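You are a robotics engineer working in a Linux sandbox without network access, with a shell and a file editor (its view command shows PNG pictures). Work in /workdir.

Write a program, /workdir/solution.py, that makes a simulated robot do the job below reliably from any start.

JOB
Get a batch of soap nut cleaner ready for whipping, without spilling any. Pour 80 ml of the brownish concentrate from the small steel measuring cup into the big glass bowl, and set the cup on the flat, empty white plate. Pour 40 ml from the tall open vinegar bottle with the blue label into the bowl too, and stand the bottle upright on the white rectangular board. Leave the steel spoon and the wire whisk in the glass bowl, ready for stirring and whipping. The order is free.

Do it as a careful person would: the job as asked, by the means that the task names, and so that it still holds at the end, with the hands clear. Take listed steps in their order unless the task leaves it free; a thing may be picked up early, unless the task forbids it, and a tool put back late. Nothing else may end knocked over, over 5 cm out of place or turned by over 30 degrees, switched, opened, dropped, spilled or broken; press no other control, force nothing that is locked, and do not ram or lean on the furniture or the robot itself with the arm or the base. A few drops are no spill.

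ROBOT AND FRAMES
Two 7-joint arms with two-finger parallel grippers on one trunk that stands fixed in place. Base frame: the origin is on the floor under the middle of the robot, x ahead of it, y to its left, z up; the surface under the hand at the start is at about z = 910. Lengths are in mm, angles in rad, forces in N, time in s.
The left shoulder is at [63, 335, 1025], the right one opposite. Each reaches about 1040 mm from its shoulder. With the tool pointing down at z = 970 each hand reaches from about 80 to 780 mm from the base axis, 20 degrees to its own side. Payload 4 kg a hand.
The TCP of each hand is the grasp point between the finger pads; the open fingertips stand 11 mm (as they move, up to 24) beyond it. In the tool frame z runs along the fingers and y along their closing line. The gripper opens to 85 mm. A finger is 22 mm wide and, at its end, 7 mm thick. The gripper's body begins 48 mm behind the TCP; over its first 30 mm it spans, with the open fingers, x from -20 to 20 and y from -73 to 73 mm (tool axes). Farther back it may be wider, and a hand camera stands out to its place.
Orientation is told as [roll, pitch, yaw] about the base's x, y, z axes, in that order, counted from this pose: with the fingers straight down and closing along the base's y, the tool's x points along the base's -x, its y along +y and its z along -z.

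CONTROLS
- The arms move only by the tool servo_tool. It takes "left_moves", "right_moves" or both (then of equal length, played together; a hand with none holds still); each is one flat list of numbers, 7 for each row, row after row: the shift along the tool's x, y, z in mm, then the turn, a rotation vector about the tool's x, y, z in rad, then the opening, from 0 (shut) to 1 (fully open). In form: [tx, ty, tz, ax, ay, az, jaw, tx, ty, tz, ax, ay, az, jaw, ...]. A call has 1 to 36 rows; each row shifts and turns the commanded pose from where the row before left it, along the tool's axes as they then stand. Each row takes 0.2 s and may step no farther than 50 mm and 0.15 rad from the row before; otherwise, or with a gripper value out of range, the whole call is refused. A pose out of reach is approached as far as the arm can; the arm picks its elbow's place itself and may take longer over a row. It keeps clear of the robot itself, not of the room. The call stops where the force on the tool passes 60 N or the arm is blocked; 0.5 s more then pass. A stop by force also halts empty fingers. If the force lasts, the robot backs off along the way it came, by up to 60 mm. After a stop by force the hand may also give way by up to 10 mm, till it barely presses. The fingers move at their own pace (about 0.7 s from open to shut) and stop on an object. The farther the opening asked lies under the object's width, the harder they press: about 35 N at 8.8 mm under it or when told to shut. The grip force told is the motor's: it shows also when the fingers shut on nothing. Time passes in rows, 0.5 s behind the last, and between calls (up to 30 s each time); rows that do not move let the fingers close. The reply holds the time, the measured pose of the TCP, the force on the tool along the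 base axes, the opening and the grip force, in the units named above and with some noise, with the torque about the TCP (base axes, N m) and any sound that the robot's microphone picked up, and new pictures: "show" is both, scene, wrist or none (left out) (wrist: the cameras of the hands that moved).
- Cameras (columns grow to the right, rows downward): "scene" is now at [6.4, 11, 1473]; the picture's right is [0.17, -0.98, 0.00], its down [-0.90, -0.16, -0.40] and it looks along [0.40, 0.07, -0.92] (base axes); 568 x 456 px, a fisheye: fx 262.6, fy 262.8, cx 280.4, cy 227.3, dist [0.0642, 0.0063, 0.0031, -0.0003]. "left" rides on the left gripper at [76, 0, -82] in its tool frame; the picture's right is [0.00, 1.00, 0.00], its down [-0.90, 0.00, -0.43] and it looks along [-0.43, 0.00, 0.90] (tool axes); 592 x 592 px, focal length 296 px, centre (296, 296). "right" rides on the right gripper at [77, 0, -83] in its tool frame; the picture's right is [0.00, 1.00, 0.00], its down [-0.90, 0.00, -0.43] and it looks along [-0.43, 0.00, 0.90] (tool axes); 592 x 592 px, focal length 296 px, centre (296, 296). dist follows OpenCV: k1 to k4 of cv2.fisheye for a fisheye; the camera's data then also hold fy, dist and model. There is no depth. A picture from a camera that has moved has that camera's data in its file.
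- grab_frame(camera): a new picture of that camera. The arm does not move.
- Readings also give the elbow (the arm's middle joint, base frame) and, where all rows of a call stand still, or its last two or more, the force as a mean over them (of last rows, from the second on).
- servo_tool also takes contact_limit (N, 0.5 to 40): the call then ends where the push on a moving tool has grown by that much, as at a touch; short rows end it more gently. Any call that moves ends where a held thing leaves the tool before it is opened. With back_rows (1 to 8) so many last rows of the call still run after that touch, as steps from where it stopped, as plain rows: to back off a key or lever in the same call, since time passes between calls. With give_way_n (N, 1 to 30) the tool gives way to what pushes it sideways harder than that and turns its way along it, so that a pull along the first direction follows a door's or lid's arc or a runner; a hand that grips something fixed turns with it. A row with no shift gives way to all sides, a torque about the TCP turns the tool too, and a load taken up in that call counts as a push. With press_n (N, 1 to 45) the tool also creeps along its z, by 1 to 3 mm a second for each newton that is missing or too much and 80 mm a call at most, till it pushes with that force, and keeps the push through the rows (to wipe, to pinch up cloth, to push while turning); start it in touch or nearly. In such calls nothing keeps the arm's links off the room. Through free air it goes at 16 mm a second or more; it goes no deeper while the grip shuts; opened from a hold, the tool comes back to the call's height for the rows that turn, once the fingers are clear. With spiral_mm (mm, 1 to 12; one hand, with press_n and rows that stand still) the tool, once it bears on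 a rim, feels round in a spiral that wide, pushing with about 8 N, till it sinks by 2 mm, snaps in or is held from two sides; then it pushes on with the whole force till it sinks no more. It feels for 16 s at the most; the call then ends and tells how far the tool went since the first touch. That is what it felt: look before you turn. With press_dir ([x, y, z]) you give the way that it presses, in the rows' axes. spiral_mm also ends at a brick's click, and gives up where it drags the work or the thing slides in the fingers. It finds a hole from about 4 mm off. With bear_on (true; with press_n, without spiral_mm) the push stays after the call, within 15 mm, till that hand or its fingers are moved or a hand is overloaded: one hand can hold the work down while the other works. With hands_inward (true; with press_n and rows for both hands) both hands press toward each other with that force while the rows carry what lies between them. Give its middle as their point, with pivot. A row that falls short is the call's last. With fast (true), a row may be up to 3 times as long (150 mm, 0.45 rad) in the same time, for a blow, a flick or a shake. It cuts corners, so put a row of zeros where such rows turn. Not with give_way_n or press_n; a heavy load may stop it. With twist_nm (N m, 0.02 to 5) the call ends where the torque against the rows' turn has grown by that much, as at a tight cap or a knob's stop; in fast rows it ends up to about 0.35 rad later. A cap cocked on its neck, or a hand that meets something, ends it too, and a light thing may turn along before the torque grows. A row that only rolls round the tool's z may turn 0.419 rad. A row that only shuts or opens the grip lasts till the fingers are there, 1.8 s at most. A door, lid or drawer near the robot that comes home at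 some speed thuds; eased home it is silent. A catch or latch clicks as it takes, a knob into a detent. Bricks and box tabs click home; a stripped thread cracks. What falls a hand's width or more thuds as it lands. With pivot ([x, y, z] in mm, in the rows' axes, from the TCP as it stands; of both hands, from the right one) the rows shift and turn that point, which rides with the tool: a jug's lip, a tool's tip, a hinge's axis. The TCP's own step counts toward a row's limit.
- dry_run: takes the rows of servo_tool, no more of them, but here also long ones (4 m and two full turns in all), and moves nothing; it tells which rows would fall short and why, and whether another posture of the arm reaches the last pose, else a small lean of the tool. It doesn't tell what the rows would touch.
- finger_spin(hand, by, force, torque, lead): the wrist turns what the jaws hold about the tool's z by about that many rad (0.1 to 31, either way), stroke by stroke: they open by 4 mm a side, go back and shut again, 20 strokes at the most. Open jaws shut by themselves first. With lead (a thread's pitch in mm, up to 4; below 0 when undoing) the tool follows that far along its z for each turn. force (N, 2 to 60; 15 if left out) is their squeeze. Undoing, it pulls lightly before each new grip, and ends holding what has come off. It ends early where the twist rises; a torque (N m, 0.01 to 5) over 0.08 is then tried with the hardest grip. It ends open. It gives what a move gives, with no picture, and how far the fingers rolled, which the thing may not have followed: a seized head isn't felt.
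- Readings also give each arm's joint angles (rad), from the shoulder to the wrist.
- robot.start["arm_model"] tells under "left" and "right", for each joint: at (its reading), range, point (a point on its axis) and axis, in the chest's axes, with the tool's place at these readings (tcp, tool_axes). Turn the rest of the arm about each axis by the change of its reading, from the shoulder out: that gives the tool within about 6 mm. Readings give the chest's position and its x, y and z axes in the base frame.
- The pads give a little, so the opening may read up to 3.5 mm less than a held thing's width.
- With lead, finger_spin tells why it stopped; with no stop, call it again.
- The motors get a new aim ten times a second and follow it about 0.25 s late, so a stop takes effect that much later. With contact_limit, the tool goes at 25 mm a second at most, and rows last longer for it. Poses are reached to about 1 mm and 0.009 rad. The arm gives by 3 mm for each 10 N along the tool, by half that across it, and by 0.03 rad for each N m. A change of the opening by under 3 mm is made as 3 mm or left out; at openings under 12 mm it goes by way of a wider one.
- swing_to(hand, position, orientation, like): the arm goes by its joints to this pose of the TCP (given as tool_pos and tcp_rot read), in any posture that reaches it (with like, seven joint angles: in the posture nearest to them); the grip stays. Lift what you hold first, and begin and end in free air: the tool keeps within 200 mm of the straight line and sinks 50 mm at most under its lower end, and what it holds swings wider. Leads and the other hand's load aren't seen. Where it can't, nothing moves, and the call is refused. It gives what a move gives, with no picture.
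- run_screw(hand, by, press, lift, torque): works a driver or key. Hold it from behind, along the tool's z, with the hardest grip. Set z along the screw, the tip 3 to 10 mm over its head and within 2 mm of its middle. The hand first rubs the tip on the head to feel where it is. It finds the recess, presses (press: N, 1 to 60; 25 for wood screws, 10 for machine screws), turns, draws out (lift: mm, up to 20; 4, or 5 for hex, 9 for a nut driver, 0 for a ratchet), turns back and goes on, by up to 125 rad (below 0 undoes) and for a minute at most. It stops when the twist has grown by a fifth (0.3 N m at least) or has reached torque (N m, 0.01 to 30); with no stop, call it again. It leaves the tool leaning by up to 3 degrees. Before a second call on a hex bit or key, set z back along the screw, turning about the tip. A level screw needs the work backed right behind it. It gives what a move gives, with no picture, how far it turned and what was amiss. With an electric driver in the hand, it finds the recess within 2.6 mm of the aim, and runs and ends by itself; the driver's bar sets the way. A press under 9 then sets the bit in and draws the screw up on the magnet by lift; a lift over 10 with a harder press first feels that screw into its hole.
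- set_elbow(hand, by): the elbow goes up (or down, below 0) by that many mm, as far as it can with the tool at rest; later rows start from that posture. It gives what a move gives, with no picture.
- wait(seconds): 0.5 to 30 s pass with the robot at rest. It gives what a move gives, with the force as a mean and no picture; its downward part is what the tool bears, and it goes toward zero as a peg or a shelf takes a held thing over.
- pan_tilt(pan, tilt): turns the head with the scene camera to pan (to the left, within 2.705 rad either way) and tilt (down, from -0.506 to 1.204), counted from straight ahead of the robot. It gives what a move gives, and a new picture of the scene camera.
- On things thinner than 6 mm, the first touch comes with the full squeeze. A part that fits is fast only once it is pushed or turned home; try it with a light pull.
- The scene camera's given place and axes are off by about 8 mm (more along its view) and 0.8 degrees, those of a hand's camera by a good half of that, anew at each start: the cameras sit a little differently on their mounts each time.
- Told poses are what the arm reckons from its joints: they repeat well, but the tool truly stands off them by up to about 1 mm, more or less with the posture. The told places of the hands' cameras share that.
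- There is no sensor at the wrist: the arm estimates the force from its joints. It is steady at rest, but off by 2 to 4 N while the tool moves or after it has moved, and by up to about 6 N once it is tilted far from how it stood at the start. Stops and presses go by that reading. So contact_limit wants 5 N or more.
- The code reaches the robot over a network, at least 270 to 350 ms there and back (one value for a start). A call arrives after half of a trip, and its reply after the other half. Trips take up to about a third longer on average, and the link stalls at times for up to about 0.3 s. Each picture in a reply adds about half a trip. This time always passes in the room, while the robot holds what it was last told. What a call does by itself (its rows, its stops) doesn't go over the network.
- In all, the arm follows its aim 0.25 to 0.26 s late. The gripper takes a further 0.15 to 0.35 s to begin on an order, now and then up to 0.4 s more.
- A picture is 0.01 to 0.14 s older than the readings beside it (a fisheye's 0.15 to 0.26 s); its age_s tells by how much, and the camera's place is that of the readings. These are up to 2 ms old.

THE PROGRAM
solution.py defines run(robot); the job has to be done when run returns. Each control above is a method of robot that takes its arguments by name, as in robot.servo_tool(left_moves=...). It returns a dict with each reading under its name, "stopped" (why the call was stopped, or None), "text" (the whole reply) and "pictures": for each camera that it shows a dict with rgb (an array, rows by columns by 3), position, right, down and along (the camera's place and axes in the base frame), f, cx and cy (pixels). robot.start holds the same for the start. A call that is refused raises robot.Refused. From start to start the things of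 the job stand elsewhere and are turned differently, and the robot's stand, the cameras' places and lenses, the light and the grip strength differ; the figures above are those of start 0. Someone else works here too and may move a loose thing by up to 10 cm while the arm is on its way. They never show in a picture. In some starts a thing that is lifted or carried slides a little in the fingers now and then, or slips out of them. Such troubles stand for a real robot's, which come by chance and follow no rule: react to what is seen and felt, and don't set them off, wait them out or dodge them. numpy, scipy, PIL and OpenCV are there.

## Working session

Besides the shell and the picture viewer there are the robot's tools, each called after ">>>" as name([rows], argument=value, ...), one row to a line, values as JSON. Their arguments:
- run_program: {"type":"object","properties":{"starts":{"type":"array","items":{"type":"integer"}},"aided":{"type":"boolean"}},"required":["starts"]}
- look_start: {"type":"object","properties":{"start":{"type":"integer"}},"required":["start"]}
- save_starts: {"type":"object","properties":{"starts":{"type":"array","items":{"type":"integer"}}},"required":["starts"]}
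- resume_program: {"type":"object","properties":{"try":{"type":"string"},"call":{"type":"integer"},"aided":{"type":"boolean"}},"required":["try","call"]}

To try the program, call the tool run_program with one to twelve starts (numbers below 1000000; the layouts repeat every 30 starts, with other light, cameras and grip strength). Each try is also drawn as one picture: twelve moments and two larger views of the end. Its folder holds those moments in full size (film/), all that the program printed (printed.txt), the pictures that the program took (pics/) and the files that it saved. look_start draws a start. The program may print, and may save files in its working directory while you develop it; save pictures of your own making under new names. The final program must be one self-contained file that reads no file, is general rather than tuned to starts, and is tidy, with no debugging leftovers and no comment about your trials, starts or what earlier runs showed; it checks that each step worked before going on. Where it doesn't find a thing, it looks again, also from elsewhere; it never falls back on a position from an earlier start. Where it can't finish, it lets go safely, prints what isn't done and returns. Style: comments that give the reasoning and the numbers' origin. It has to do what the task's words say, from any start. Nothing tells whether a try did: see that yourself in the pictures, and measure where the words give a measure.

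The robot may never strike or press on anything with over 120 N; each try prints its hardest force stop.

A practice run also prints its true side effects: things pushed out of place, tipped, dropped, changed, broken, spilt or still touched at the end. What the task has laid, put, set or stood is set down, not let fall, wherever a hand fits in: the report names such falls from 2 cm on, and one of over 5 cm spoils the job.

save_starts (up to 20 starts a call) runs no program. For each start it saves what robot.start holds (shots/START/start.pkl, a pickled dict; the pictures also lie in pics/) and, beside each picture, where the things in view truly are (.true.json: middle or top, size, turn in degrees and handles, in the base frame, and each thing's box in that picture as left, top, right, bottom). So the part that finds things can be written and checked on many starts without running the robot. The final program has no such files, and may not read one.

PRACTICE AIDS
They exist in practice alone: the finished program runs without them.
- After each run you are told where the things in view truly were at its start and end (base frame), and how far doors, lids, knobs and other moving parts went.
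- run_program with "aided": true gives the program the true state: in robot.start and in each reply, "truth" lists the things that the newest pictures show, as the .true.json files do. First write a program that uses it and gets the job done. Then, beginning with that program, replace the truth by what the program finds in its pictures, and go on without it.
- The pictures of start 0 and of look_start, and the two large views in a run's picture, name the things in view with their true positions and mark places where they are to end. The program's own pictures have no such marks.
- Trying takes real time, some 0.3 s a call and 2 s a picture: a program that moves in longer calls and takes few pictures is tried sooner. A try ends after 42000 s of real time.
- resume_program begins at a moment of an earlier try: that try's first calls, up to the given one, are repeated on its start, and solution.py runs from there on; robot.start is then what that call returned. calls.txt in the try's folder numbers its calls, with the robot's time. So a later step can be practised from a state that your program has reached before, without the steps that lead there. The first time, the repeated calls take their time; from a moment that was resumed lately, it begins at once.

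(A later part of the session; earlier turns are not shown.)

```bash
cd /workdir && head -c 29000 src/f_job.py
```

```text
# ---------------------------------------------------------------- the job

# High poses to look from.  The first two of each hand cover its half of the
# counter and differ enough in turn and height to calibrate its camera.
LOOKOUTS = {
    "left": [camera_pose([340, 440, 1335], 15, 76), camera_pose([450, 300, 1350], -60, 62),
             camera_pose([370, 450, 1350], -65, 62), camera_pose([400, 150, 1350], -80, 62),
             camera_pose([520, 100, 1350], -10, 62)],
    "right": [camera_pose([340, -440, 1335], -15, 76), camera_pose([430, -150, 1350], 60, 62),
              camera_pose([300, -120, 1350], 80, 35), camera_pose([420, -300, 1350], 0, 62),
              camera_pose([330, 30, 1350], 70, 40)],
}
NUDGE = 130  # someone may move a thing by 100 mm; this far it is looked for around its last place
HOVER = 45  # the bottle could sink by 33 mm before the fingers' gap tells of it
CARRY_HEIGHT = BOWL_TOP + HOVER
OVER_BOTTLE = COUNTER + BOTTLE_HEIGHT + 25
# The left camera's heights over the bowl's rim: to gauge, and to stay out of the way.
CLOSE, CLEAR = 172, 300


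class Job:
    def __init__(self, robot):
        self.robot, self.readings = robot, dict(robot.start)
        self.arms = {side: Arm(robot, side, self.readings) for side in LOOKOUTS}
        self.left, self.right = self.arms["left"], self.arms["right"]
        self.bowl = None  # the middle of the liquid's surface
        self.wall = None
        self.places = {}  # where each thing was last seen at rest
        self.grip = None  # the tool's pose in the frame of the thing that it holds
        self.trail = []  # the tool's poses since it lifted that thing
        self.poured = {CUP: 0.0, BOTTLE: 0.0}

    # ---- looking

    def go_to_lookout(self, arm, index):
        pose = LOOKOUTS[arm.side][index]
        if arm.aim.gap_to(pose)[0] > 10:
            arm.swing(pose, arm.model.posture(pose, 30))

    def survey(self):
        """Calibrates both cameras and notes what they show."""
        views = []
        for arm in self.arms.values():
            views.append(View(self.robot.start["pictures"][arm.side], arm.camera.mount))
            arm.camera.learn_from(views[-1])
        for arm, index in ((self.right, 0), (self.left, 1), (self.left, 0), (self.right, 1)):
            self.go_to_lookout(arm, index)
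            views.append(arm.camera.look())
            arm.camera.learn_from(views[-1])
        self.wall = find_wall(views[2])
        for thing in (BOTTLE, CUP, PLATE, BOARD, SPOON, WHISK):
            self.places[thing] = thing.find_anywhere(views)
        surfaces = [surface for surface in map(find_surface, views) if surface]
        if not surfaces:
            surfaces = [self.search("left", "bowl", lambda seen: find_surface(seen[-1]))]
        self.bowl = min(surfaces, key=lambda surface: surface.roughness).middle

    def search(self, side, name, find):
        """Looks from one lookout after the other until find makes something of the views."""
        for arm in self.arms.values():
            self.go_to_lookout(arm, 0)
        views = []
        for index in range(len(LOOKOUTS[side])):
            self.go_to_lookout(self.arms[side], index)
            views.append(self.arms[side].camera.look())
            found = find(views[-2:])
            if found:
                return found
        raise Trouble(f"the {name} is nowhere to be seen")

    def place_of(self, thing):
        if not self.places.get(thing):
            self.places[thing] = self.search(thing.side, thing.name, thing.find_anywhere)
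        return self.places[thing]

    def watch(self, point):
        """Brings the left camera to where it sees a vessel hang over this point."""
        line = azimuth_of(point - self.left.model.pivots[1])
        poses = [camera_pose(at_height(point, 1340) - distance * heading(line + turn), line + turn, dip)
                 for distance, dip in ((300, 25), (420, 20), (540, 15)) for turn in (-20, -10, -35, 0)]
        self.reach(self.left, [(None, [Leg([pose], self.obstacles())]) for pose in poses])

    def watch_bowl(self, height):
        """Brings the left camera this high over the rim, on the side away from the right hand."""
        for _ in range(3):
            pose = camera_pose(at_height(self.bowl, BOWL_TOP + height) - 130 * heading(-70), -70, 47)
            if self.left.aim.gap_to(pose)[0] > 5:
                self.reach(self.left, [(None, [Leg([pose], self.obstacles())])])
            before, self.bowl = self.bowl, self.surface().middle
            if apart(before, self.bowl) < 10:
                break

    def surface(self):
        for _ in range(3):
            surface = find_surface(self.left.camera.look())
            if surface:
                return surface
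            self.left.wait(0.5)
        raise Trouble("the liquid in the bowl can't be seen")

    def volume(self):
        surface = self.surface()
        if apart(surface.middle, self.bowl) > 15:
            self.bowl = surface.middle
            raise Trouble("the bowl was moved")
        return surface.volume

    def calm_volume(self):
        """The volume in the bowl, once two readings agree and so the waves have died."""
        volumes = [self.volume()]
        for _ in range(6):
            self.left.wait(1.0)
            volumes.append(self.volume())
            if abs(volumes[-1] - volumes[-2]) < 0.7:
                break
        return np.mean(volumes[-2:])

    # ---- planning

    def obstacles(self, *but):
        """Upright cylinders: the wall, the head's mast, the liquid, the rim and standing vessels."""
        cylinders = [[0, self.wall + 20 - 1e6, 1e6, 1e6], [0, 0, 80, 1600],
                     [*self.bowl[:2], 100, self.bowl[2] + 10]]
        cylinders += [[*(self.bowl + point)[:2], 9, BOWL_TOP] for point in circle(BOWL_RADIUS - 8, 0)]
        for vessel in (CUP, BOTTLE):
            if vessel not in but and self.places.get(vessel) and not self.holds(vessel):
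                cylinders += [[x, y, radius, z + radius]
                              for x, y, z, radius in placed(vessel.balls, self.places[vessel])]
        return cylinders

    def choose(self, arm, options, may_swing=False):
        """The first safe one of the (label, legs) options, else the safest that will do.

        Gives it with the swing (pose, joints) that has to come first, or None.
        """
        other = self.left if arm is self.right else self.right
        other_arm = other.model.balls(other.joints, other.gap)
        best_rate, best = 0.1, None
        for label, legs in options:
            first = legs[0].way[0]
            high, (shift, spin) = arm.high_over(first), arm.aim.gap_to(first)
            swings = [None] if not may_swing or (shift < 300 and spin < 0.8) else []
            if may_swing:
                swings += [(high, arm.model.posture(high, *elbow))
                           for elbow in ((40, False), (60, False), (20, False), (40, True))]
            for swing in swings:
                rate = arm.model.rate(swing[1] if swing else arm.joints, legs, other_arm, best_rate)
                if rate > best_rate:
                    best_rate, best = rate, (label, legs, swing)
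                if rate >= 0.65:
                    return best
        if not best:
            raise Trouble(f"the {arm.side} arm has no safe way")
        return best

    def reach(self, arm, options):
        """Takes the empty hand to the first pose of the chosen option and gives its label."""
        label, legs, swing = self.choose(arm, options, may_swing=True)
        if swing:
            arm.swing(*swing)
        arm.move(legs[0].way[0])
        return label

    def carrying(self, thing, grip, poses):
        """The leg that takes a held thing through these poses."""
        return Leg([pose.times(grip) for pose in poses], self.obstacles(thing), thing.width,
                   placed(thing.balls, grip.inverse()))

    def ways_to_lift(self, thing, start, grip):
        yield None, [self.carrying(thing, grip, [start.at_height(CARRY_HEIGHT)])]

    def ways_to_pour(self, vessel, start, grip):
        for height, (toward, aside) in itertools.product((CARRY_HEIGHT, OVER_BOTTLE), vessel.ways):
            way = toward, aside + azimuth_of(grip.R[:, 2])
            poses = [vessel.pouring(self.bowl, *way, tilt) for tilt in vessel.course[:, 0]]
            there = [start.at_height(height), poses[0].at_height(height), poses[0]]
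            yield way, [self.carrying(vessel, grip, there), self.carrying(vessel, grip, poses[1:])]

    def ways_to_stand(self, vessel, start, spots):
        skew = azimuth_of(self.grip.R[:, 2])
        heights = sorted({round(max(start.p[2], spots[0][2] + HOVER)), CARRY_HEIGHT, OVER_BOTTLE})
        for spot, height, azimuth in itertools.product(spots, heights, vessel.headings):
            goal = upright(spot, azimuth - skew)
            there = [start.at_height(height), goal.at_height(height), goal.shifted(HOVER * UP)]
            away = [goal.times(pose) for pose in vessel.approach(skew)[::-1]]
            yield goal, [self.carrying(vessel, self.grip, there), self.carrying(vessel, self.grip, [goal]),
                         Leg(away, self.obstacles(vessel))]

    def ways_to_lean(self, utensil, start, grip):
        # It is turned in front of the bowl and to its left, where its head hits nothing.
        spot = at_height(self.bowl, CARRY_HEIGHT) + [-190, 190, 0]
        lying = azimuth_of(start.R[:, 0])
        for (outward, roll), long_way in itertools.product(utensil.leanings, (0, 360)):
            turn = wrapped(outward + 180 - lying)
            turn -= long_way * np.sign(turn)
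            over = utensil.leaning(self.bowl, outward, roll, utensil.slope / 2).shifted(70 * UP)
            there = [start.at_height(CARRY_HEIGHT)]
            there += [upright(spot, lying + share * turn) for share in np.linspace(0, 1, 4)] + [over]
            goal = utensil.leaning(self.bowl, outward, roll, utensil.slope)
            # The last leg ends on the rim, so only the standing vessels count there.
            yield goal, [self.carrying(utensil, grip, there),
                         Leg([goal.shifted(25 * UP).times(grip)], self.obstacles(), utensil.opening)]

    def ways_to_take(self, thing, place, onward):
        """Approaches to the thing, each with the ways onward that it has to allow."""
        for approach in sorted(thing.approaches(place),
                               key=lambda option: -self.finger_room(thing, place.times(option[-1]))):
            way = [place.times(pose) for pose in approach]
            there = [Leg(way[:1], self.obstacles()), Leg(way[1:], self.obstacles(thing), thing.opening)]
            for _, legs in onward(thing, place, approach[-1]):
                yield approach, there + legs

    def finger_room(self, thing, tool):
        """How far flat neighbours are from the fingertips' middles, up to an ample 16 mm."""
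        tips = tool.points([[0, side * (thing.opening / 2 + 4), 20] for side in (-1, 1)])
        return min([16] + [cdist(tips, self.places[other].points(other.shape.points)).min().round()
                           for other in (BOARD, SPOON, WHISK)
                           if other is not thing and self.places.get(other)])

    # ---- taking and leaving

    def holds(self, thing):
        arm = self.arms[thing.side]
        return arm.opening == 0 and abs(arm.gap - thing.width) < 5

    def held_pose(self, thing):
        if not self.holds(thing):
            raise Trouble(f"the {thing.name} slipped out of the fingers")
        return self.arms[thing.side].aim.times(self.grip.inverse())

    def take(self, thing, onward):
        """Grips the thing and lifts it, starting over if it is moved, missed or lost."""
        arm = self.arms[thing.side]
        for _ in range(7):
            place = self.place_of(thing)
            approach = self.reach(arm, self.ways_to_take(thing, place, onward))
            seen = self.places[thing] = thing.find([arm.camera.look()], place, NUDGE)
            if not seen or np.any(np.array(seen.gap_to(place)) > [12, 0.1]):
                continue
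            if self.close_in(thing, approach) and self.lift(thing):
                return
            arm.move(seen.times(approach[1]), seen.times(approach[0]), step=20)
            arm.set_gap(85)
        raise Trouble(f"the {thing.name} could not be picked up")

    def close_in(self, thing, approach):
        """Brings the fingers round the thing, as long as it is seen to stay where it was."""
        arm, (_, near, grip) = self.arms[thing.side], approach
        if thing.opening < 85:
            arm.set_gap(thing.opening)
        for pose in (near, grip):
            place = self.places[thing]
            if arm.try_move(place.times(pose), step=10, contact_limit=10):
                return False
            if thing is BOTTLE and pose is grip:
                break  # its ring is out of the picture by now
            seen = thing.confirm(arm.camera.look(), place)
            if not seen or abs(seen.times(grip).inverse().times(place.times(grip)).p[1]) > 5:
                return False
            if isinstance(thing, Vessel) and pose is near:
                self.places[thing] = seen  # the cup leaves the fingers only 3 mm a side
        return True

    def lift(self, thing):
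        """Grips and lifts, at first only a little.  What sits badly is put down again."""
        arm, place = self.arms[thing.side], self.places[thing]
        arm.set_gap(0)
        self.grip = place.inverse().times(arm.aim)
        self.trail = [arm.aim.shifted(HOVER * UP), place.at_height(CARRY_HEIGHT).times(self.grip)]
        before = arm.camera.look()

        def rises_to(pose, step):
            return (not arm.try_move(pose, step=step) and self.holds(thing)
                    and not thing.has_sunk(before, arm.camera.look()))

        if self.holds(thing) and rises_to(self.trail[0], 5) and rises_to(self.trail[1], 12):
            return True
        if arm.gap > 3:
            self.lower(arm, place.times(self.grip))
        self.release(thing)
        return False

    def carry(self, thing, leg):
        """Goes gently, so that nothing slops over."""
        arm = self.arms[thing.side]
        self.trail += steps_along(arm.aim, leg.way, 20, 0.08)
        arm.move(*leg.way, step=20, turn=0.08)
        self.held_pose(thing)

    def hover(self, vessel, spots):
        """Carries the vessel to just over one of the spots; gives the pose it will have there."""
        goal, legs, _ = self.choose(self.right, self.ways_to_stand(vessel, self.held_pose(vessel), spots))
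        self.carry(vessel, legs[0])
        self.watch(goal.p)
        return goal

    @staticmethod
    def lower(arm, pose):
        """Goes down to the pose, or until the load bears on something.

        The force reading is rough, so a touch far above the pose has to be felt twice.
        """
        for _ in range(4):
            height = arm.aim.p[2]
            if not arm.try_move(pose, step=2, contact_limit=6):
                return
            arm.move(arm.aim.shifted(2 * UP))  # pressed down, it would spring from opening fingers
            if arm.aim.p[2] < pose.p[2] + 10 or arm.aim.p[2] > height - 2:
                return

    def release(self, thing):
        arm = self.arms[thing.side]
        arm.set_gap(arm.gap + 5)  # a thing that leans rights itself between the fingers
        arm.set_gap(thing.opening)

    def leave(self, vessel, goal):
        """Lets go, backs off and looks whether the vessel stands where it should."""
        self.release(vessel)
        look, near, _ = vessel.approach(azimuth_of(self.grip.R[:, 2]))
        self.right.move(goal.times(near), goal.times(look), step=15)
        self.places[vessel] = vessel.find([self.right.camera.look()], goal, NUDGE)
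        if not self.places[vessel] or apart(self.places[vessel].p, goal.p) > 12:
            raise Trouble(f"the {vessel.name} does not stand where it was put")

    def put_back(self, thing):
        """After trouble, takes a thing that is still held back the way it came."""
        arm = self.arms[thing.side]
        home, self.places[thing] = self.places.get(thing), None
        if arm.opening == 0 and arm.gap > 3:
            passed = np.argmin([np.dot(arm.aim.gap_to(pose), [1, 100]) for pose in self.trail])
            if arm is self.right:
                self.go_to_lookout(self.left, 0)
            arm.try_move(*self.trail[passed::-1], step=21, turn=0.09)
            self.lower(arm, arm.aim.at_height(home.times(self.grip).p[2]))
        if arm.opening < 1:
            self.release(thing)
            arm.try_move(arm.aim.shifted(50 * UP - 60 * arm.aim.R[:, 2]), step=20)
            arm.set_gap(85)

    # ---- pouring

    def enough(self, vessel):
        return self.poured[vessel] > vessel.amount - 2

    def pour_from(self, vessel):
        """Takes the vessel and pours what is still missing; it stays in the hand."""
        self.place_of(BOTTLE)  # no hand may go low before this tall thing is known
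        self.watch_bowl(CLEAR)
        self.take(vessel, self.ways_to_lift if self.enough(vessel) else self.ways_to_pour)
        if vessel is CUP:  # it is carried close by the bottle, which may have been moved
            bottle = self.places[BOTTLE]
            self.places[BOTTLE] = BOTTLE.find([self.right.camera.look()], bottle, NUDGE) or bottle
        if not self.enough(vessel):
            self.pour(vessel)
        self.watch_bowl(CLEAR)

    def pour(self, vessel):
        """Pours until the bowl has gained the vessel's amount; a short pour is topped up."""
        self.watch_bowl(CLOSE)
        way, legs, _ = self.choose(self.right, self.ways_to_pour(vessel, self.held_pose(vessel), self.grip))
        self.carry(vessel, legs[0])
        self.volume()  # makes sure that the bowl is still there
        tilt = 0.0

        def tip(goal, pace=0.06):
            nonlocal tilt
            tilts = np.linspace(tilt, goal, int(abs(goal - tilt) / 6) + 2)[1:]
            tilt = goal
            poses = [vessel.pouring(self.bowl, *way, angle).times(self.grip) for angle in tilts]
            self.right.move(*poses, step=25, turn=pace)

        try:
            tip(vessel.first_tilt)
            before = self.calm_volume() - self.poured[vessel]
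            for _ in range(4):
                running = self.dose(vessel, tip, tilt, before)
                tip(running - 10)
                self.right.wait(3)  # for the last drops, too
                self.poured[vessel] = self.calm_volume() - before
                if self.enough(vessel):
                    break
                tip(running - 1, pace=0.012)  # any faster, a wave would slop out
        finally:
            if self.holds(vessel):
                tip(0, pace=0.09)
        print(f"Poured {self.poured[vessel]:.0f} ml from the {vessel.name}.")

    def dose(self, vessel, tip, tilt, before):
        """Steers the tilt for a stream that thins toward the end; gives the last tilt."""
        times, gains = [], []
        for _ in range(70):
            times.append(self.readings["t"])
            gains.append(self.volume() - before)
            # Waves put single readings off by 3 ml, so a line goes through the last four.
            flow, gain = 0.0, gains[-1]
            if len(times) > 1:
                flow, gain = np.polyfit(np.array(times[-4:]) - times[-1], gains[-4:], 1)
            self.poured[vessel], missing = gain, vessel.amount - gain
            if missing < 0.3 + 0.7 * flow:  # the stream takes 0.7 s to stop
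                break
            if tilt >= vessel.course[-1, 0] and len(times) > 3 and flow < 0.1:
                break
            wanted = np.clip(missing / 10, 0.8, 4)
            step = vessel.course_at(tilt)[2] * min(1, 0.25 + missing / 30)
            tilt = min(tilt + step * np.clip(1.5 * (1 - flow / wanted), -0.5, 1), vessel.course[-1, 0])
            tip(tilt)
        return tilt

    # ---- the steps

    def do_cup(self, cup):
        plate = self.place_of(PLATE)
        self.pour_from(cup)

        def still_under(goal):
            nonlocal plate
            plate = self.places[PLATE] = PLATE.find([self.left.camera.look()], plate, NUDGE, whole=False)
            if not plate:
                raise Trouble("the plate is not where it was")
            return apart(plate.p, goal.p) < 10

        for _ in range(4):
            goal = self.hover(cup, [plate.p + PLATE.floor * UP])
            if still_under(goal):
                self.lower(self.right, goal.times(self.grip))
                if still_under(goal):
                    return self.leave(cup, goal)
        raise Trouble("the plate does not stay in its place")

    def do_bottle(self, bottle):
        board = self.place_of(BOARD)
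        self.pour_from(bottle)
        board = self.places[BOARD] = BOARD.find([self.left.camera.look()], board, NUDGE, whole=False)
        if not board:
            raise Trouble("the board is not where it was")
        # The bowl leaves only the corners free.  The one nearest the right arm comes first.
        corners = board.points([[*(signs * (BOARD_HALF - BOTTLE_RADIUS - 9)), BOARD_TOP - COUNTER]
                                for signs in itertools.product((1, -1), repeat=2)])
        goal = self.hover(bottle, sorted(corners, key=lambda spot: apart(spot, self.right.model.pivots[1])))
        self.grip = bottle.grip_seen(self.left.camera.look(), self.right.aim, self.grip)
        self.right.move(goal.shifted(25 * UP).times(self.grip), step=10, turn=0.05)
        self.lower(self.right, goal.times(self.grip))
        self.leave(bottle, goal)

    def do_utensil(self, utensil):
        def steel_in_bowl():
            self.watch_bowl(CLEAR)
            return hidden_area(self.left.camera.look(), self.bowl)

        self.go_to_lookout(self.right, 0)
        before = steel_in_bowl()
        self.take(utensil, self.ways_to_lean)
        goal, legs, _ = self.choose(self.left, self.ways_to_lean(utensil, self.held_pose(utensil), self.grip))
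        self.carry(utensil, legs[0])
        self.left.try_move(*legs[1].way, goal.shifted(2 * UP).times(self.grip), step=5, contact_limit=7)
        if self.held_pose(utensil).p[2] > goal.p[2] + 15:
            raise Trouble(f"the {utensil.name} met something above the bowl")
        self.left.set_gap(40)
        self.left.move(self.left.aim.shifted(70 * UP), step=20)
        self.left.set_gap(85)
        self.places[utensil] = None
        if steel_in_bowl() < before + 120:  # the spoon's stem alone hides some 500
            raise Trouble(f"the {utensil.name} did not stay in the bowl")


def run(robot):
    job = Job(robot)
    undone = {CUP: job.do_cup, BOTTLE: job.do_bottle, SPOON: job.do_utensil, WHISK: job.do_utensil}

    def attempt(action, *arguments):
        try:
            action(*arguments)
        except (Trouble, robot.Refused) as trouble:
            print(f"Trouble: {trouble}.")
            return False
        return True

    if attempt(job.survey) or attempt(job.survey):
        # A step that fails is tried again after its fellow, which may have been in its way.
        for thing in 3 * [CUP, BOTTLE] + 3 * [SPOON, WHISK]:
            if thing in undone:
                if attempt(undone[thing], thing):
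                    del undone[thing]
                else:
                    attempt(job.put_back, thing)
    for arm in job.arms.values():
        attempt(job.go_to_lookout, arm, 0)
    for thing in undone:
        print(f"Not done: the {thing.name} is not in its place.")
    for vessel in (CUP, BOTTLE):
        if not job.enough(vessel):
            print(f"Not done: only {job.poured[vessel]:.0f} of {vessel.amount} ml "
                  f"came from the {vessel.name}.")
```

```bash
cd /workdir && tail -c +29001 src/f_job.py; cat dev/spy.py
```

```text
import time as _time, sys as _sys
_log=open('log.txt','w',buffering=1)
def dbg(*a): print(*a,file=_log)
_N={'cup':'measuring cup','bottle':'vinegar bottle','plate':'side plate','board':'white board','spoon':'spoon','whisk':'whisk'}
class _Spy:
    def __init__(s,robot):
        s._r=robot; s.start=robot.start; s.Refused=robot.Refused; s.T={}; s.n=0; s.t=0; s.t0=_time.time(); s.np=3; s._see(robot.start,'start')
    def _see(s,rep,name):
        s.t=rep.get('t',s.t)
        for t in rep.get('truth') or []:
            if t['name'] not in('measuring cup','glass bowl','side plate','vinegar bottle','white board','spoon','whisk','lid'): continue
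            o=s.T.get(t['name']); s.T[t['name']]=t
            if o is None or np.abs(np.r_[np.array(o['centre'])-t['centre'],o['yaw']-t['yaw'],o['tilt']-t['tilt']]).max()>0:
                dbg('  TRUE',s.n,t['name'],t['centre'],t['yaw'],t['tilt'],t.get('foot_top_z'))
    def __getattr__(s,name):
        f=getattr(s._r,name)
        def call(**kw):
            fr=_sys._getframe(1); st=[]
            while fr:
                if isinstance(fr.f_locals.get('self'),Job): st.append(fr.f_code.co_name)
                fr=fr.f_back
            try: rep=f(**kw)
            except s.Refused as e: dbg('REFUSED',name,st,e); raise
            s.n+=1
            h=kw.get('hand') or ('left' if 'left_moves' in kw else 'right')
            if 'camera' in kw: info=f"{kw['camera']} PIC {s.np}"; s.np+=1
            else: info=f"{h} {rep[h+'_tool_pos']} q{np.round(rep[h+'_joint angles'],1).tolist()} F{rep[h+'_contact_force']} gap {rep[h+'_finger_gap']} {'STOP '+rep['stopped'] if rep['stopped'] else ''} {[l for l in rep['text'].splitlines() if 'sound' in l or 'hear' in l] or ''}".replace(', ',' ')
            dbg(f"CALL {s.n} t={rep.get('t',s.t)} real={_time.time()-s.t0:.0f} {'<'.join(st[:2])} {name} {info}")
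            s._see(rep,name); return rep
        return call
_run=run
def run(robot):
    global climb,find_surface,print
    np.set_printoptions(suppress=True,precision=2,linewidth=200)
    S=_Spy(robot); fits=[]; _climb=climb; _fs=find_surface
    def climb(*a): r=_climb(*a); fits.append(r); return r
    def wrap(name):
        f=getattr(Thing,name)
        def g(t,*a,**k):
            fits.clear(); r=f(t,*a,**k); fit,P=max(fits,key=lambda r:r[0]); T=S.T.get(_N[t.name]); e=''
            other=max([0]+[x[0] for x in fits if x[1].gap_to(P)[0]>25 or (x[1].gap_to(P)[1]>.3 and t not in(PLATE,BOARD))])
            if T:
                az=T['yaw']+{'cup':180,'board':90}.get(t.name,0); d=upright(at_height(T['centre'],910)+(43.5*heading(az) if t is CUP else 0),az).inverse().times(P); e='err %.1f %.1f %.1f'%(*d.p[:2],0 if t in(PLATE,BOTTLE) else azimuth_of(d.R[:,0]))
            dbg('  SEE',name,t.name,'ok' if r else 'NONE','fit %.2f other %.2f'%(fit,other),P.p.round(1),'%.1f'%azimuth_of(P.R[:,0]),e,'pic',S.np-1); return r
        setattr(Thing,name,g)
    wrap('find'); wrap('confirm')
    def find_surface(v):
        r=_fs(v); dbg('  VOL',S.t,r and '%.1f r%.2f %s'%(r.volume,r.roughness,r.middle.round(1)),'tilt',np.round(_sys._getframe(2).f_locals.get('tilt',-1),1)); return r
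    _learn=Camera.learn_from
    def learn(c,v): _learn(c,v); dbg('  MOUNT',c.side,c.mount.tolist(),[len(p[1]) for p in c.pairs])
    Camera.learn_from=learn
    _ti=Trouble.__init__
    def ti(s,*a): dbg('TROUBLE',*a); _ti(s,*a)
    Trouble.__init__=ti
    _run(S)
```

```bash
cd /workdir && cat dev/fake.py dev/allfake.sh dev/why.py dev/env.py dev/ed.py dev/mont.py dev/ld.py dev/tab.py; ls; ls runs 2>/dev/null | head -50; nproc
```

```text
"""kinematic stand-in for the robot with true perception: checks plans on all layouts"""
exec(open('/workdir/dev/t1.py').read().split("if __name__")[0])
NAMES={CUP:'measuring cup',BOTTLE:'vinegar bottle',PLATE:'side plate',BOARD:'white board',SPOON:'spoon',WHISK:'whisk'}
class Fake:
    class Refused(Exception): pass
    def __init__(s,n,jit=None):
        s.start=pickle.load(open(f'/workdir/shots/{n}/start.pkl','rb')); s.K={k:Kinematics(s.start,k) for k in('left','right')}
        s.q={k:s.K[k].home for k in s.K}; s.P={k:s.K[k].tool for k in s.K}; s.g={k:85 for k in s.K}; s.t=0
        s.W={t:frame(n,m) for t,m in NAMES.items()}; s.W[BOTTLE]=upright(s.W[BOTTLE].p,0); s.bowl=at_height(truth(n)['glass bowl']['centre'],950); s.held=None; s.vol=300; s.wall=s.bowl[1]-860
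        if jit: jit(s)
    def rep(s,stopped=None):
        r={'t':s.t,'stopped':stopped}
        for k in s.K: r.update({k+'_tool_pos':s.P[k].p,k+'_tcp_rot':Rotation.from_matrix(s.P[k].R@TOOL_DOWN).as_euler('xyz'),k+'_joint angles':s.q[k],k+'_finger_gap':s.g[k],k+'_contact_force':[0,0,0]})
        return r
    def swing_to(s,hand,position,orientation,like):
        s.q[hand]=np.array(like); s.P[hand]=Pose(np.array(position),Rotation.from_euler('xyz',orientation).as_matrix()@TOOL_DOWN); s.t+=3
        if s.K[hand].margin(s.q[hand])<0.05: print('   swing margin',hand,position,s.q[hand])
        return s.rep()
    def wait(s,seconds): s.t+=seconds; return s.rep()
    def servo_tool(s,**kw):
        k='left' if 'left_moves' in kw else 'right'; s.t+=.8
        for r in np.reshape(kw[k+'_moves'],(-1,7)):
            P=s.P[k].times(Pose(r[:3],rotation(r[3:6]))); q=s.K[k].solve(P,s.q[k]); s.t+=.2
            if q is None or s.K[k].margin(q)<-.01: print('   unreachable',k,P.p,q); return s.rep('blocked')
            s.P[k],s.q[k]=P,q
            if r[6]==0 and not s.held:
                t=min([t for t in(CUP,BOTTLE,SPOON,WHISK) if t.side==k],key=lambda t:min(s.W[t].times(a[-1]).gap_to(P)[0] for a in t.approaches(s.W[t]))); s.held=(k,t,P.inverse().times(s.W[t])); s.g[k]=t.width
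            elif r[6]>0:
                s.g[k]=85*r[6]
                if s.held and s.held[0]==k: s.held=None
            if s.held and s.held[0]==k: s.W[s.held[1]]=P.times(s.held[2])
        return s.rep()
def patch():
    global find_surface,View,find_wall,hidden_area
    class V:
        def __init__(s,*a): pass
        def __getattr__(s,n): return lambda *a,**k:s
    View=V
    Camera.look=lambda s:V(); Camera.learn_from=lambda s,v:None
    Thing.find=lambda t,v,around,r,whole=True:Pose(RB.W[t].p,around.R) if t is BOTTLE else RB.W[t]; Thing.confirm=lambda t,v,p,*a,**k:p
    find_surface=lambda v:Surface(RB.bowl,RB.vol,.05)
    def dose(j,v,tip,tilt,goal): tip(v.course[-1,0]-8); RB.vol=goal+v.amount; return v.course[-1,0]-8
    Job.dose=dose; find_wall=lambda v:RB.wall; hidden_area=lambda v,m:500*sum(apart(RB.W[t].p,m)<100 for t in(SPOON,WHISK))
    Cup.has_sunk=Bottle.has_sunk=lambda *a:False; Bottle.grip_seen=lambda s,v,t,g:g
    lv=Job.leave
    def leave(j,v,g): LOG.append('%s@%.0f'%(v.name[0],azimuth_of(j.right.aim.R[:,2]))); lv(j,v,g)
    Job.leave=leave
    ch=Job.choose
    def choose(j,arm,options,may_swing=False):
        n=[0]
        def cnt():
            for o in options: n[0]+=1; yield o
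        t=time.time(); r=ch(j,arm,cnt(),may_swing); o=j.left if arm is j.right else j.right
        rate=arm.model.rate(r[2][1] if r[2] else arm.joints,r[1],o.model.balls(o.joints,o.gap))
        f=sys._getframe(1); f=f.f_back if f.f_code.co_name=='reach' else f
        if rate<.6 or n[0]>1: LOG.append('%s%s:%.2f#%d(%.0fs)'%(f.f_code.co_name,''.join('-'+v.name for v in f.f_locals.values() if isinstance(v,Thing)),rate,n[0],time.time()-t))
        return r
    Job.choose=choose
if __name__=='__main__':
    patch(); _p=print
    print=lambda *a:None if str(a[0]).startswith('Poured') else _p(*a)
    for n in eval(sys.argv[1]):
        RB=Fake(n); LOG=[]; run(RB); print(n,'t=%.0f'%RB.t,*LOG)
cd /workdir; export OMP_NUM_THREADS=1 OPENBLAS_NUM_THREADS=1
timeout 500 python dev/fake.py "range(15)" $1 > v/f1.txt 2>&1 & timeout 500 python dev/fake.py "range(15,30)" $1 > v/f2.txt 2>&1; wait; cat v/f1.txt v/f2.txt | grep -v "swing margin" | uniq -c | cut -c7-200|head -70; grep -h "swing margin" v/f?.txt | sed 's/\(\.[0-9]\)[0-9]*/\1/g' | sort | uniq -c
exec(open('/workdir/dev/fake.py').read().split("if __name__=='__main__':\n    patch")[0])
def why(K,q,legs,other):
    if q is None: return 'no posture'
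    pose=K.forward(q)[0]; o=[]
    for leg in legs:
        m=(9,);c=(999,);b=999
        for wi,g in enumerate(leg.way):
          for pose in steps_along(pose,[g],40,.15):
            q=K.solve(pose,q)
            if q is None: return ' '.join(o)+' FAIL at %d %s'%(wi,g.p.round())
            B=np.vstack([K.balls(q,leg.gap),placed(leg.load,pose)])
            mm=np.minimum(q-K.low,K.high-q); mm[3]=min(mm[3],q[3]-.3); m=min(m,(mm.min(),mm.argmin(),wi))
            cc=clearance(B,leg.obstacles)
            if cc<c[0]: c=(cc,int(np.argmin([clearance(x[None],leg.obstacles) for x in B])),wi)
            b=min(b,(cdist(B[:,:3],other[:,:3])-B[:,3:]-other[:,3]).min())
        o.append('[m%.2f j%d@%d c%.0f b%d@%d o%.0f]'%(*m,*c,b))
    return ' '.join(o)
def setup(n):
    global RB,LOG
    RB=Fake(n); LOG=[]; j=Job(RB); j.survey(); return j
patch()
import sys,pickle,time,glob,re; sys.path.insert(0,'/workdir/dev')
from ld import *
from tab import truth
for _f in sorted(glob.glob('/workdir/src/*.py')): exec(compile(open(_f).read(),_f,'exec'))
def load7(s,cache=True):
    """views of run 7 by tag, fully calibrated"""
    cams={k:Camera(None,k) for k in('left','right')}; D={}
    fs=[(k,'start',0,f'{rundir((7,s))}/pics/000_{k}') for k in cams]+[t for t in tagged((7,s)) if t[0]!='scene']
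    cf=f'/workdir/v/mount7_{s}.pkl'; have=cache and os.path.exists(cf)
    for k,tag,t,f in fs:
        v=View(pic(f),cams[k].mount); v.file=f; v.side=k; D.setdefault(tag,[]).append(v)
        if not have and tag in('start','survey','cup','bottle','spoon','whisk'):
            t0=time.time(); cams[k].learn_from(v); print(s,k,tag,cams[k].mount[:3],np.degrees(cams[k].mount[3:]),[len(p[1]) for p in cams[k].pairs],'%.1fs'%(time.time()-t0))
    if have:
        for k,m in pickle.load(open(cf,'rb')).items(): cams[k].mount[:]=m
    else: pickle.dump({k:c.mount for k,c in cams.items()},open(cf,'wb'))
    return D
def mounts(run):
    M={}
    for l in open(rundir(run)+'/log.txt'):
        if 'MOUNT' in l: M[l.split()[1]]=np.array(eval(l[l.index('['):l.index(']')+1]))
    return M
def views(run,pat):
    """views whose log line matches the pattern"""
    M=mounts(run); P=pics(run); out=[]
    for l in open(rundir(run)+'/log.txt'):
        m=re.search(r'grab_frame (\w+) PIC (\d+)',l)
        if m and re.search(pat,l):
            v=View(pic(P[int(m.group(2))]),M[m.group(1)]); v.file=P[int(m.group(2))]+'.png'; v.call=int(l.split()[1]); out.append(v)
    return out
def sub(f,a,b):
    f='/workdir/'+f; s=open(f).read(); assert s.count(a)==1,(f,a,s.count(a)); open(f,'w').write(s.replace(a,b))
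def between(f,a,b,new):
    f='/workdir/'+f; s=open(f).read(); assert s.count(a)==1,(a,s.count(a)); i=s.index(a); j=s.index(b,i) if b else len(s); open(f,'w').write(s[:i]+new+s[j:])
import cv2,numpy as np,sys
def mont(ims,cols,out,size=None):
    ims=[cv2.imread(i) if isinstance(i,str) else i for i in ims]
    if size: ims=[cv2.resize(i,size,interpolation=cv2.INTER_AREA if size[0]<i.shape[1] else cv2.INTER_CUBIC) for i in ims]
    h=max(i.shape[0] for i in ims); w=max(i.shape[1] for i in ims)
    rows=(len(ims)+cols-1)//cols
    M=np.zeros((rows*h,cols*w,3),np.uint8)
    for k,i in enumerate(ims):
        if i.ndim==2: i=cv2.cvtColor(i,cv2.COLOR_GRAY2BGR)
        M[k//cols*h:k//cols*h+i.shape[0],k%cols*w:k%cols*w+i.shape[1]]=i
    cv2.imwrite(out,M)
if __name__=='__main__':
    mont(sys.argv[3:],int(sys.argv[2]),sys.argv[1])
import sys; sys.path.insert(0,'/workdir/dev')
import pickle,glob,cv2,numpy as np
from mont import mont
np.set_printoptions(suppress=True,linewidth=200,precision=2)
def L(run,i): return pickle.load(open(glob.glob(f'/workdir/runs/{run:03d}_*/s{i:02d}_*.pkl')[0],'rb'))
def bgr(p): return np.ascontiguousarray(p['rgb'][...,::-1])
def crop(p,u,v,w,h,k):
    im=bgr(p) if isinstance(p,dict) else p
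    return cv2.resize(im[v:v+h,u:u+w],None,fx=k,fy=k,interpolation=cv2.INTER_CUBIC)
def plane(V,o,ex,ey,xr,yr,res,grid=10):
    """metric picture of the plane o+x ex+y ey, y upward"""
    X,Y=np.meshgrid(np.arange(xr[0],xr[1],res),np.arange(yr[1],yr[0],-res))
    uv=(V.px if hasattr(V,'px') else V.pixel)(np.asarray(o,float)+X[...,None]*np.asarray(ex,float)+Y[...,None]*np.asarray(ey,float)).astype(np.float32)
    im=cv2.remap(np.ascontiguousarray(np.asarray(V.rgb)[...,::-1]).astype(np.uint8),uv[...,0],uv[...,1],cv2.INTER_CUBIC)
    if grid:
      for x in range(int(np.ceil(xr[0]/grid))*grid,int(xr[1]),grid):
        for y in range(int(np.ceil(yr[0]/grid))*grid,int(yr[1]),grid): cv2.circle(im,(int((x-xr[0])/res),int((yr[1]-y)/res)),1,(0,255,0),-1)
        if x%(2*grid)==0: cv2.putText(im,str(x),(int((x-xr[0])/res)-8,10),0,.35,(0,255,255))
      for y in range(int(np.ceil(yr[0]/grid/2))*grid*2,int(yr[1]),2*grid): cv2.putText(im,str(y),(0,int((yr[1]-y)/res)+3),0,.35,(0,200,255))
    return im
import json,os
def rundir(run): return glob.glob(f'/workdir/runs/{run:03d}_*')[0] if isinstance(run,int) else f'/workdir/runs/{run[0]:03d}_start{run[1]}'
def pics(run):
    d=rundir(run)
    return [f[:-5] for f in sorted(glob.glob(d+'/pics/*.json'),key=lambda f:int(os.path.basename(f).split('_')[0])) if 'true' not in f]
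def pic(f):
    p=json.load(open(f+'.json')); p['rgb']=np.ascontiguousarray(cv2.imread(f+'.png')[...,::-1]); p['file']=f; return p
def tagged(run):
    d=rundir(run)
    tags=[l.split()[1:4] for l in open(d+'/printed.txt') if l.startswith('SNAP')]
    return [(t[0],t[1],float(t[2]),f) for t,f in zip(tags,pics(run)[3:])]
import json,glob,pickle,os
def truth(s):
    T={}
    for c in ['scene','left','right']:
        for t in json.load(open(f'/workdir/shots/{s}/pics/000_{c}.true.json'))['things']: T[t['name']]=t
    return T
if __name__=='__main__':
  S=sorted(int(x) for x in os.listdir('shots'))
  names=set()
  for s in S: names|=set(truth(s))
  print(names)
  for n in sorted(names):
    print(n)
    for s in S:
        t=truth(s).get(n)
        if t and n not in('whipping disc',): print('  ',s,t['centre'],t.get('size'),t.get('yaw'),t.get('tilt'),t.get('foot_top_z'),t.get('handles',''))
dev
pics
runs
shots
solution.py
src
start0
v
002_start1
004_start0
005_start0
006_start0
007_start1
007_start11
007_start16
007_start3
007_start4
007_start8
008_start0
008_start1
008_start11
008_start2
008_start20
008_start21
008_start5
008_start8
009_start1
009_start11
009_start20
009_start5
009_start8
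2
```

```bash
cd /workdir && bash dev/allfake.sh 2>&1 | tail -40
```

```text
1 0 t=245 pour-cup:0.89#2(0s) hover-cup:0.67#10(0s) watch:1.00#5(0s) c@-80 b@65
1 1 t=248 take-cup:1.00#11(1s) pour-cup:0.89#2(0s) hover-cup:0.42#30(1s) c@30 take-bottle:0.81#31(1s) hover-bottle:1.00#3(0s) b@80 take-whisk:0.53#36(1s)
1 2 t=246 pour-cup:0.47#10(0s) hover-cup:0.65#10(0s) watch:1.00#5(0s) c@-80 b@65
1 3 t=252 pour-cup:0.89#2(0s) hover-cup:1.00#10(0s) watch:1.00#5(0s) c@-80 take-bottle:0.81#11(0s) b@65
1 4 t=249 pour-cup:0.89#2(0s) c@50 take-bottle:0.81#11(0s) b@65
1 5 t=243 take-cup:1.00#11(1s) pour-cup:0.89#2(0s) hover-cup:1.00#4(0s) c@90 b@65 take-whisk:0.53#36(1s)
1 6 t=245 pour-cup:0.75#2(0s) hover-cup:0.82#8(0s) c@-50 take-bottle:0.81#11(0s) b@65 take-spoon:1.00#5(1s) do_utensil-spoon:1.00#5(0s)
1 7 t=243 pour-cup:0.89#2(0s) c@50 b@65
1 8 t=246 pour-cup:0.89#2(0s) c@50 b@65 take-spoon:0.95#2(0s) do_utensil-spoon:0.95#2(0s)
1 9 t=248 pour-cup:0.89#2(0s) hover-cup:0.55#30(1s) c@30 b@65 take-spoon:0.94#2(0s) do_utensil-spoon:1.00#2(0s)
1 10 t=245 pour-cup:0.47#10(0s) hover-cup:1.00#20(0s) watch:1.00#5(0s) c@-80 take-bottle:0.81#11(0s) b@65 take-spoon:0.72#9(1s) do_utensil-spoon:0.72#3(0s)
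1 11 t=249 pour-cup:0.75#2(0s) c@50 b@65 take-spoon:1.00#5(1s) do_utensil-spoon:1.00#5(0s)
1 12 t=246 pour-cup:0.89#2(0s) c@50 b@65 take-spoon:0.96#2(0s) do_utensil-spoon:0.96#2(0s)
1 13 t=242 pour-cup:0.75#2(0s) hover-cup:0.80#3(0s) c@30 take-bottle:0.81#11(0s) b@65 take-spoon:1.00#5(0s) do_utensil-spoon:1.00#5(0s)
1 14 t=252 take-cup:1.00#11(1s) pour-cup:0.89#2(0s) hover-cup:0.93#10(0s) watch:1.00#5(0s) c@-80 b@65 take-spoon:0.72#2(0s) do_utensil-spoon:1.00#2(0s) take-whisk:0.68#13(1s)
1 15 t=250 take-cup:1.00#11(1s) pour-cup:0.89#2(0s) hover-cup:0.86#2(0s) c@70 take-bottle:0.73#11(0s) b@65 do_utensil-whisk:1.00#5(0s)
1 16 t=241 take-cup:1.00#11(1s) pour-cup:0.89#2(0s) hover-cup:0.54#30(1s) c@50 take-bottle:0.81#31(1s) b@65
1 17 t=250 take-cup:1.00#11(1s) pour-cup:0.89#2(0s) hover-cup:0.83#2(0s) c@70 take-bottle:0.81#11(0s) b@65 take-spoon:0.81#2(0s) do_utensil-spoon:0.94#2(0s) take-whisk:0.53#36(1s)
1 18 t=247 pour-cup:0.89#2(0s) hover-cup:0.59#30(1s) c@30 take-bottle:0.72#11(0s) b@65
1 19 t=243 take-cup:1.00#11(1s) pour-cup:0.89#2(0s) hover-cup:0.39#30(1s) c@135 take-bottle:0.76#31(1s) b@65 take-whisk:0.68#13(1s)
1 20 t=245 take-cup:1.00#11(1s) pour-cup:0.89#2(0s) c@50 hover-bottle:1.00#3(0s) b@80 take-whisk:0.41#36(1s) do_utensil-whisk:0.70#3(0s)
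1 21 t=248 take-cup:1.00#11(1s) pour-cup:0.89#2(0s) hover-cup:1.00#3(0s) c@30 take-bottle:0.81#11(0s) b@65 take-whisk:0.46#36(1s)
1 22 t=241 pour-cup:0.76#2(0s) c@50 b@65 take-spoon:0.88#5(0s) do_utensil-spoon:0.88#5(0s)
1 23 t=242 pour-cup:0.89#2(0s) hover-cup:0.46#30(1s) watch:0.70#3(0s) c@-80 b@65
1 24 t=244 pour-cup:0.75#2(0s) hover-cup:0.82#3(0s) c@30 b@65 take-spoon:1.00#5(0s) do_utensil-spoon:1.00#5(0s)
1 25 t=245 pour-cup:0.89#2(0s) hover-cup:1.00#10(0s) watch:1.00#5(0s) c@-80 take-bottle:0.68#11(0s) b@65
1 26 t=252 pour-cup:0.89#2(0s) hover-cup:1.00#20(0s) watch:1.00#5(0s) c@-80 b@65 take-spoon:0.93#2(0s) do_utensil-spoon:1.00#2(0s)
1 27 t=250 pour-cup:0.76#2(0s) hover-cup:0.68#10(0s) watch:1.00#5(0s) c@-80 b@65 take-spoon:1.00#6(0s) do_utensil-spoon:1.00#6(0s)
1 28 t=249 pour-cup:0.47#10(0s) hover-cup:1.00#10(0s) watch:1.00#5(0s) c@-80 b@65 take-spoon:0.66#2(0s) do_utensil-spoon:0.74#2(0s)
1 29 t=249 take-cup:1.00#11(1s) pour-cup:0.89#2(0s) c@50 hover-bottle:1.00#3(0s) b@80 take-spoon:1.00#2(0s) do_utensil-spoon:1.00#2(0s) take-whisk:0.46#36(1s)
```

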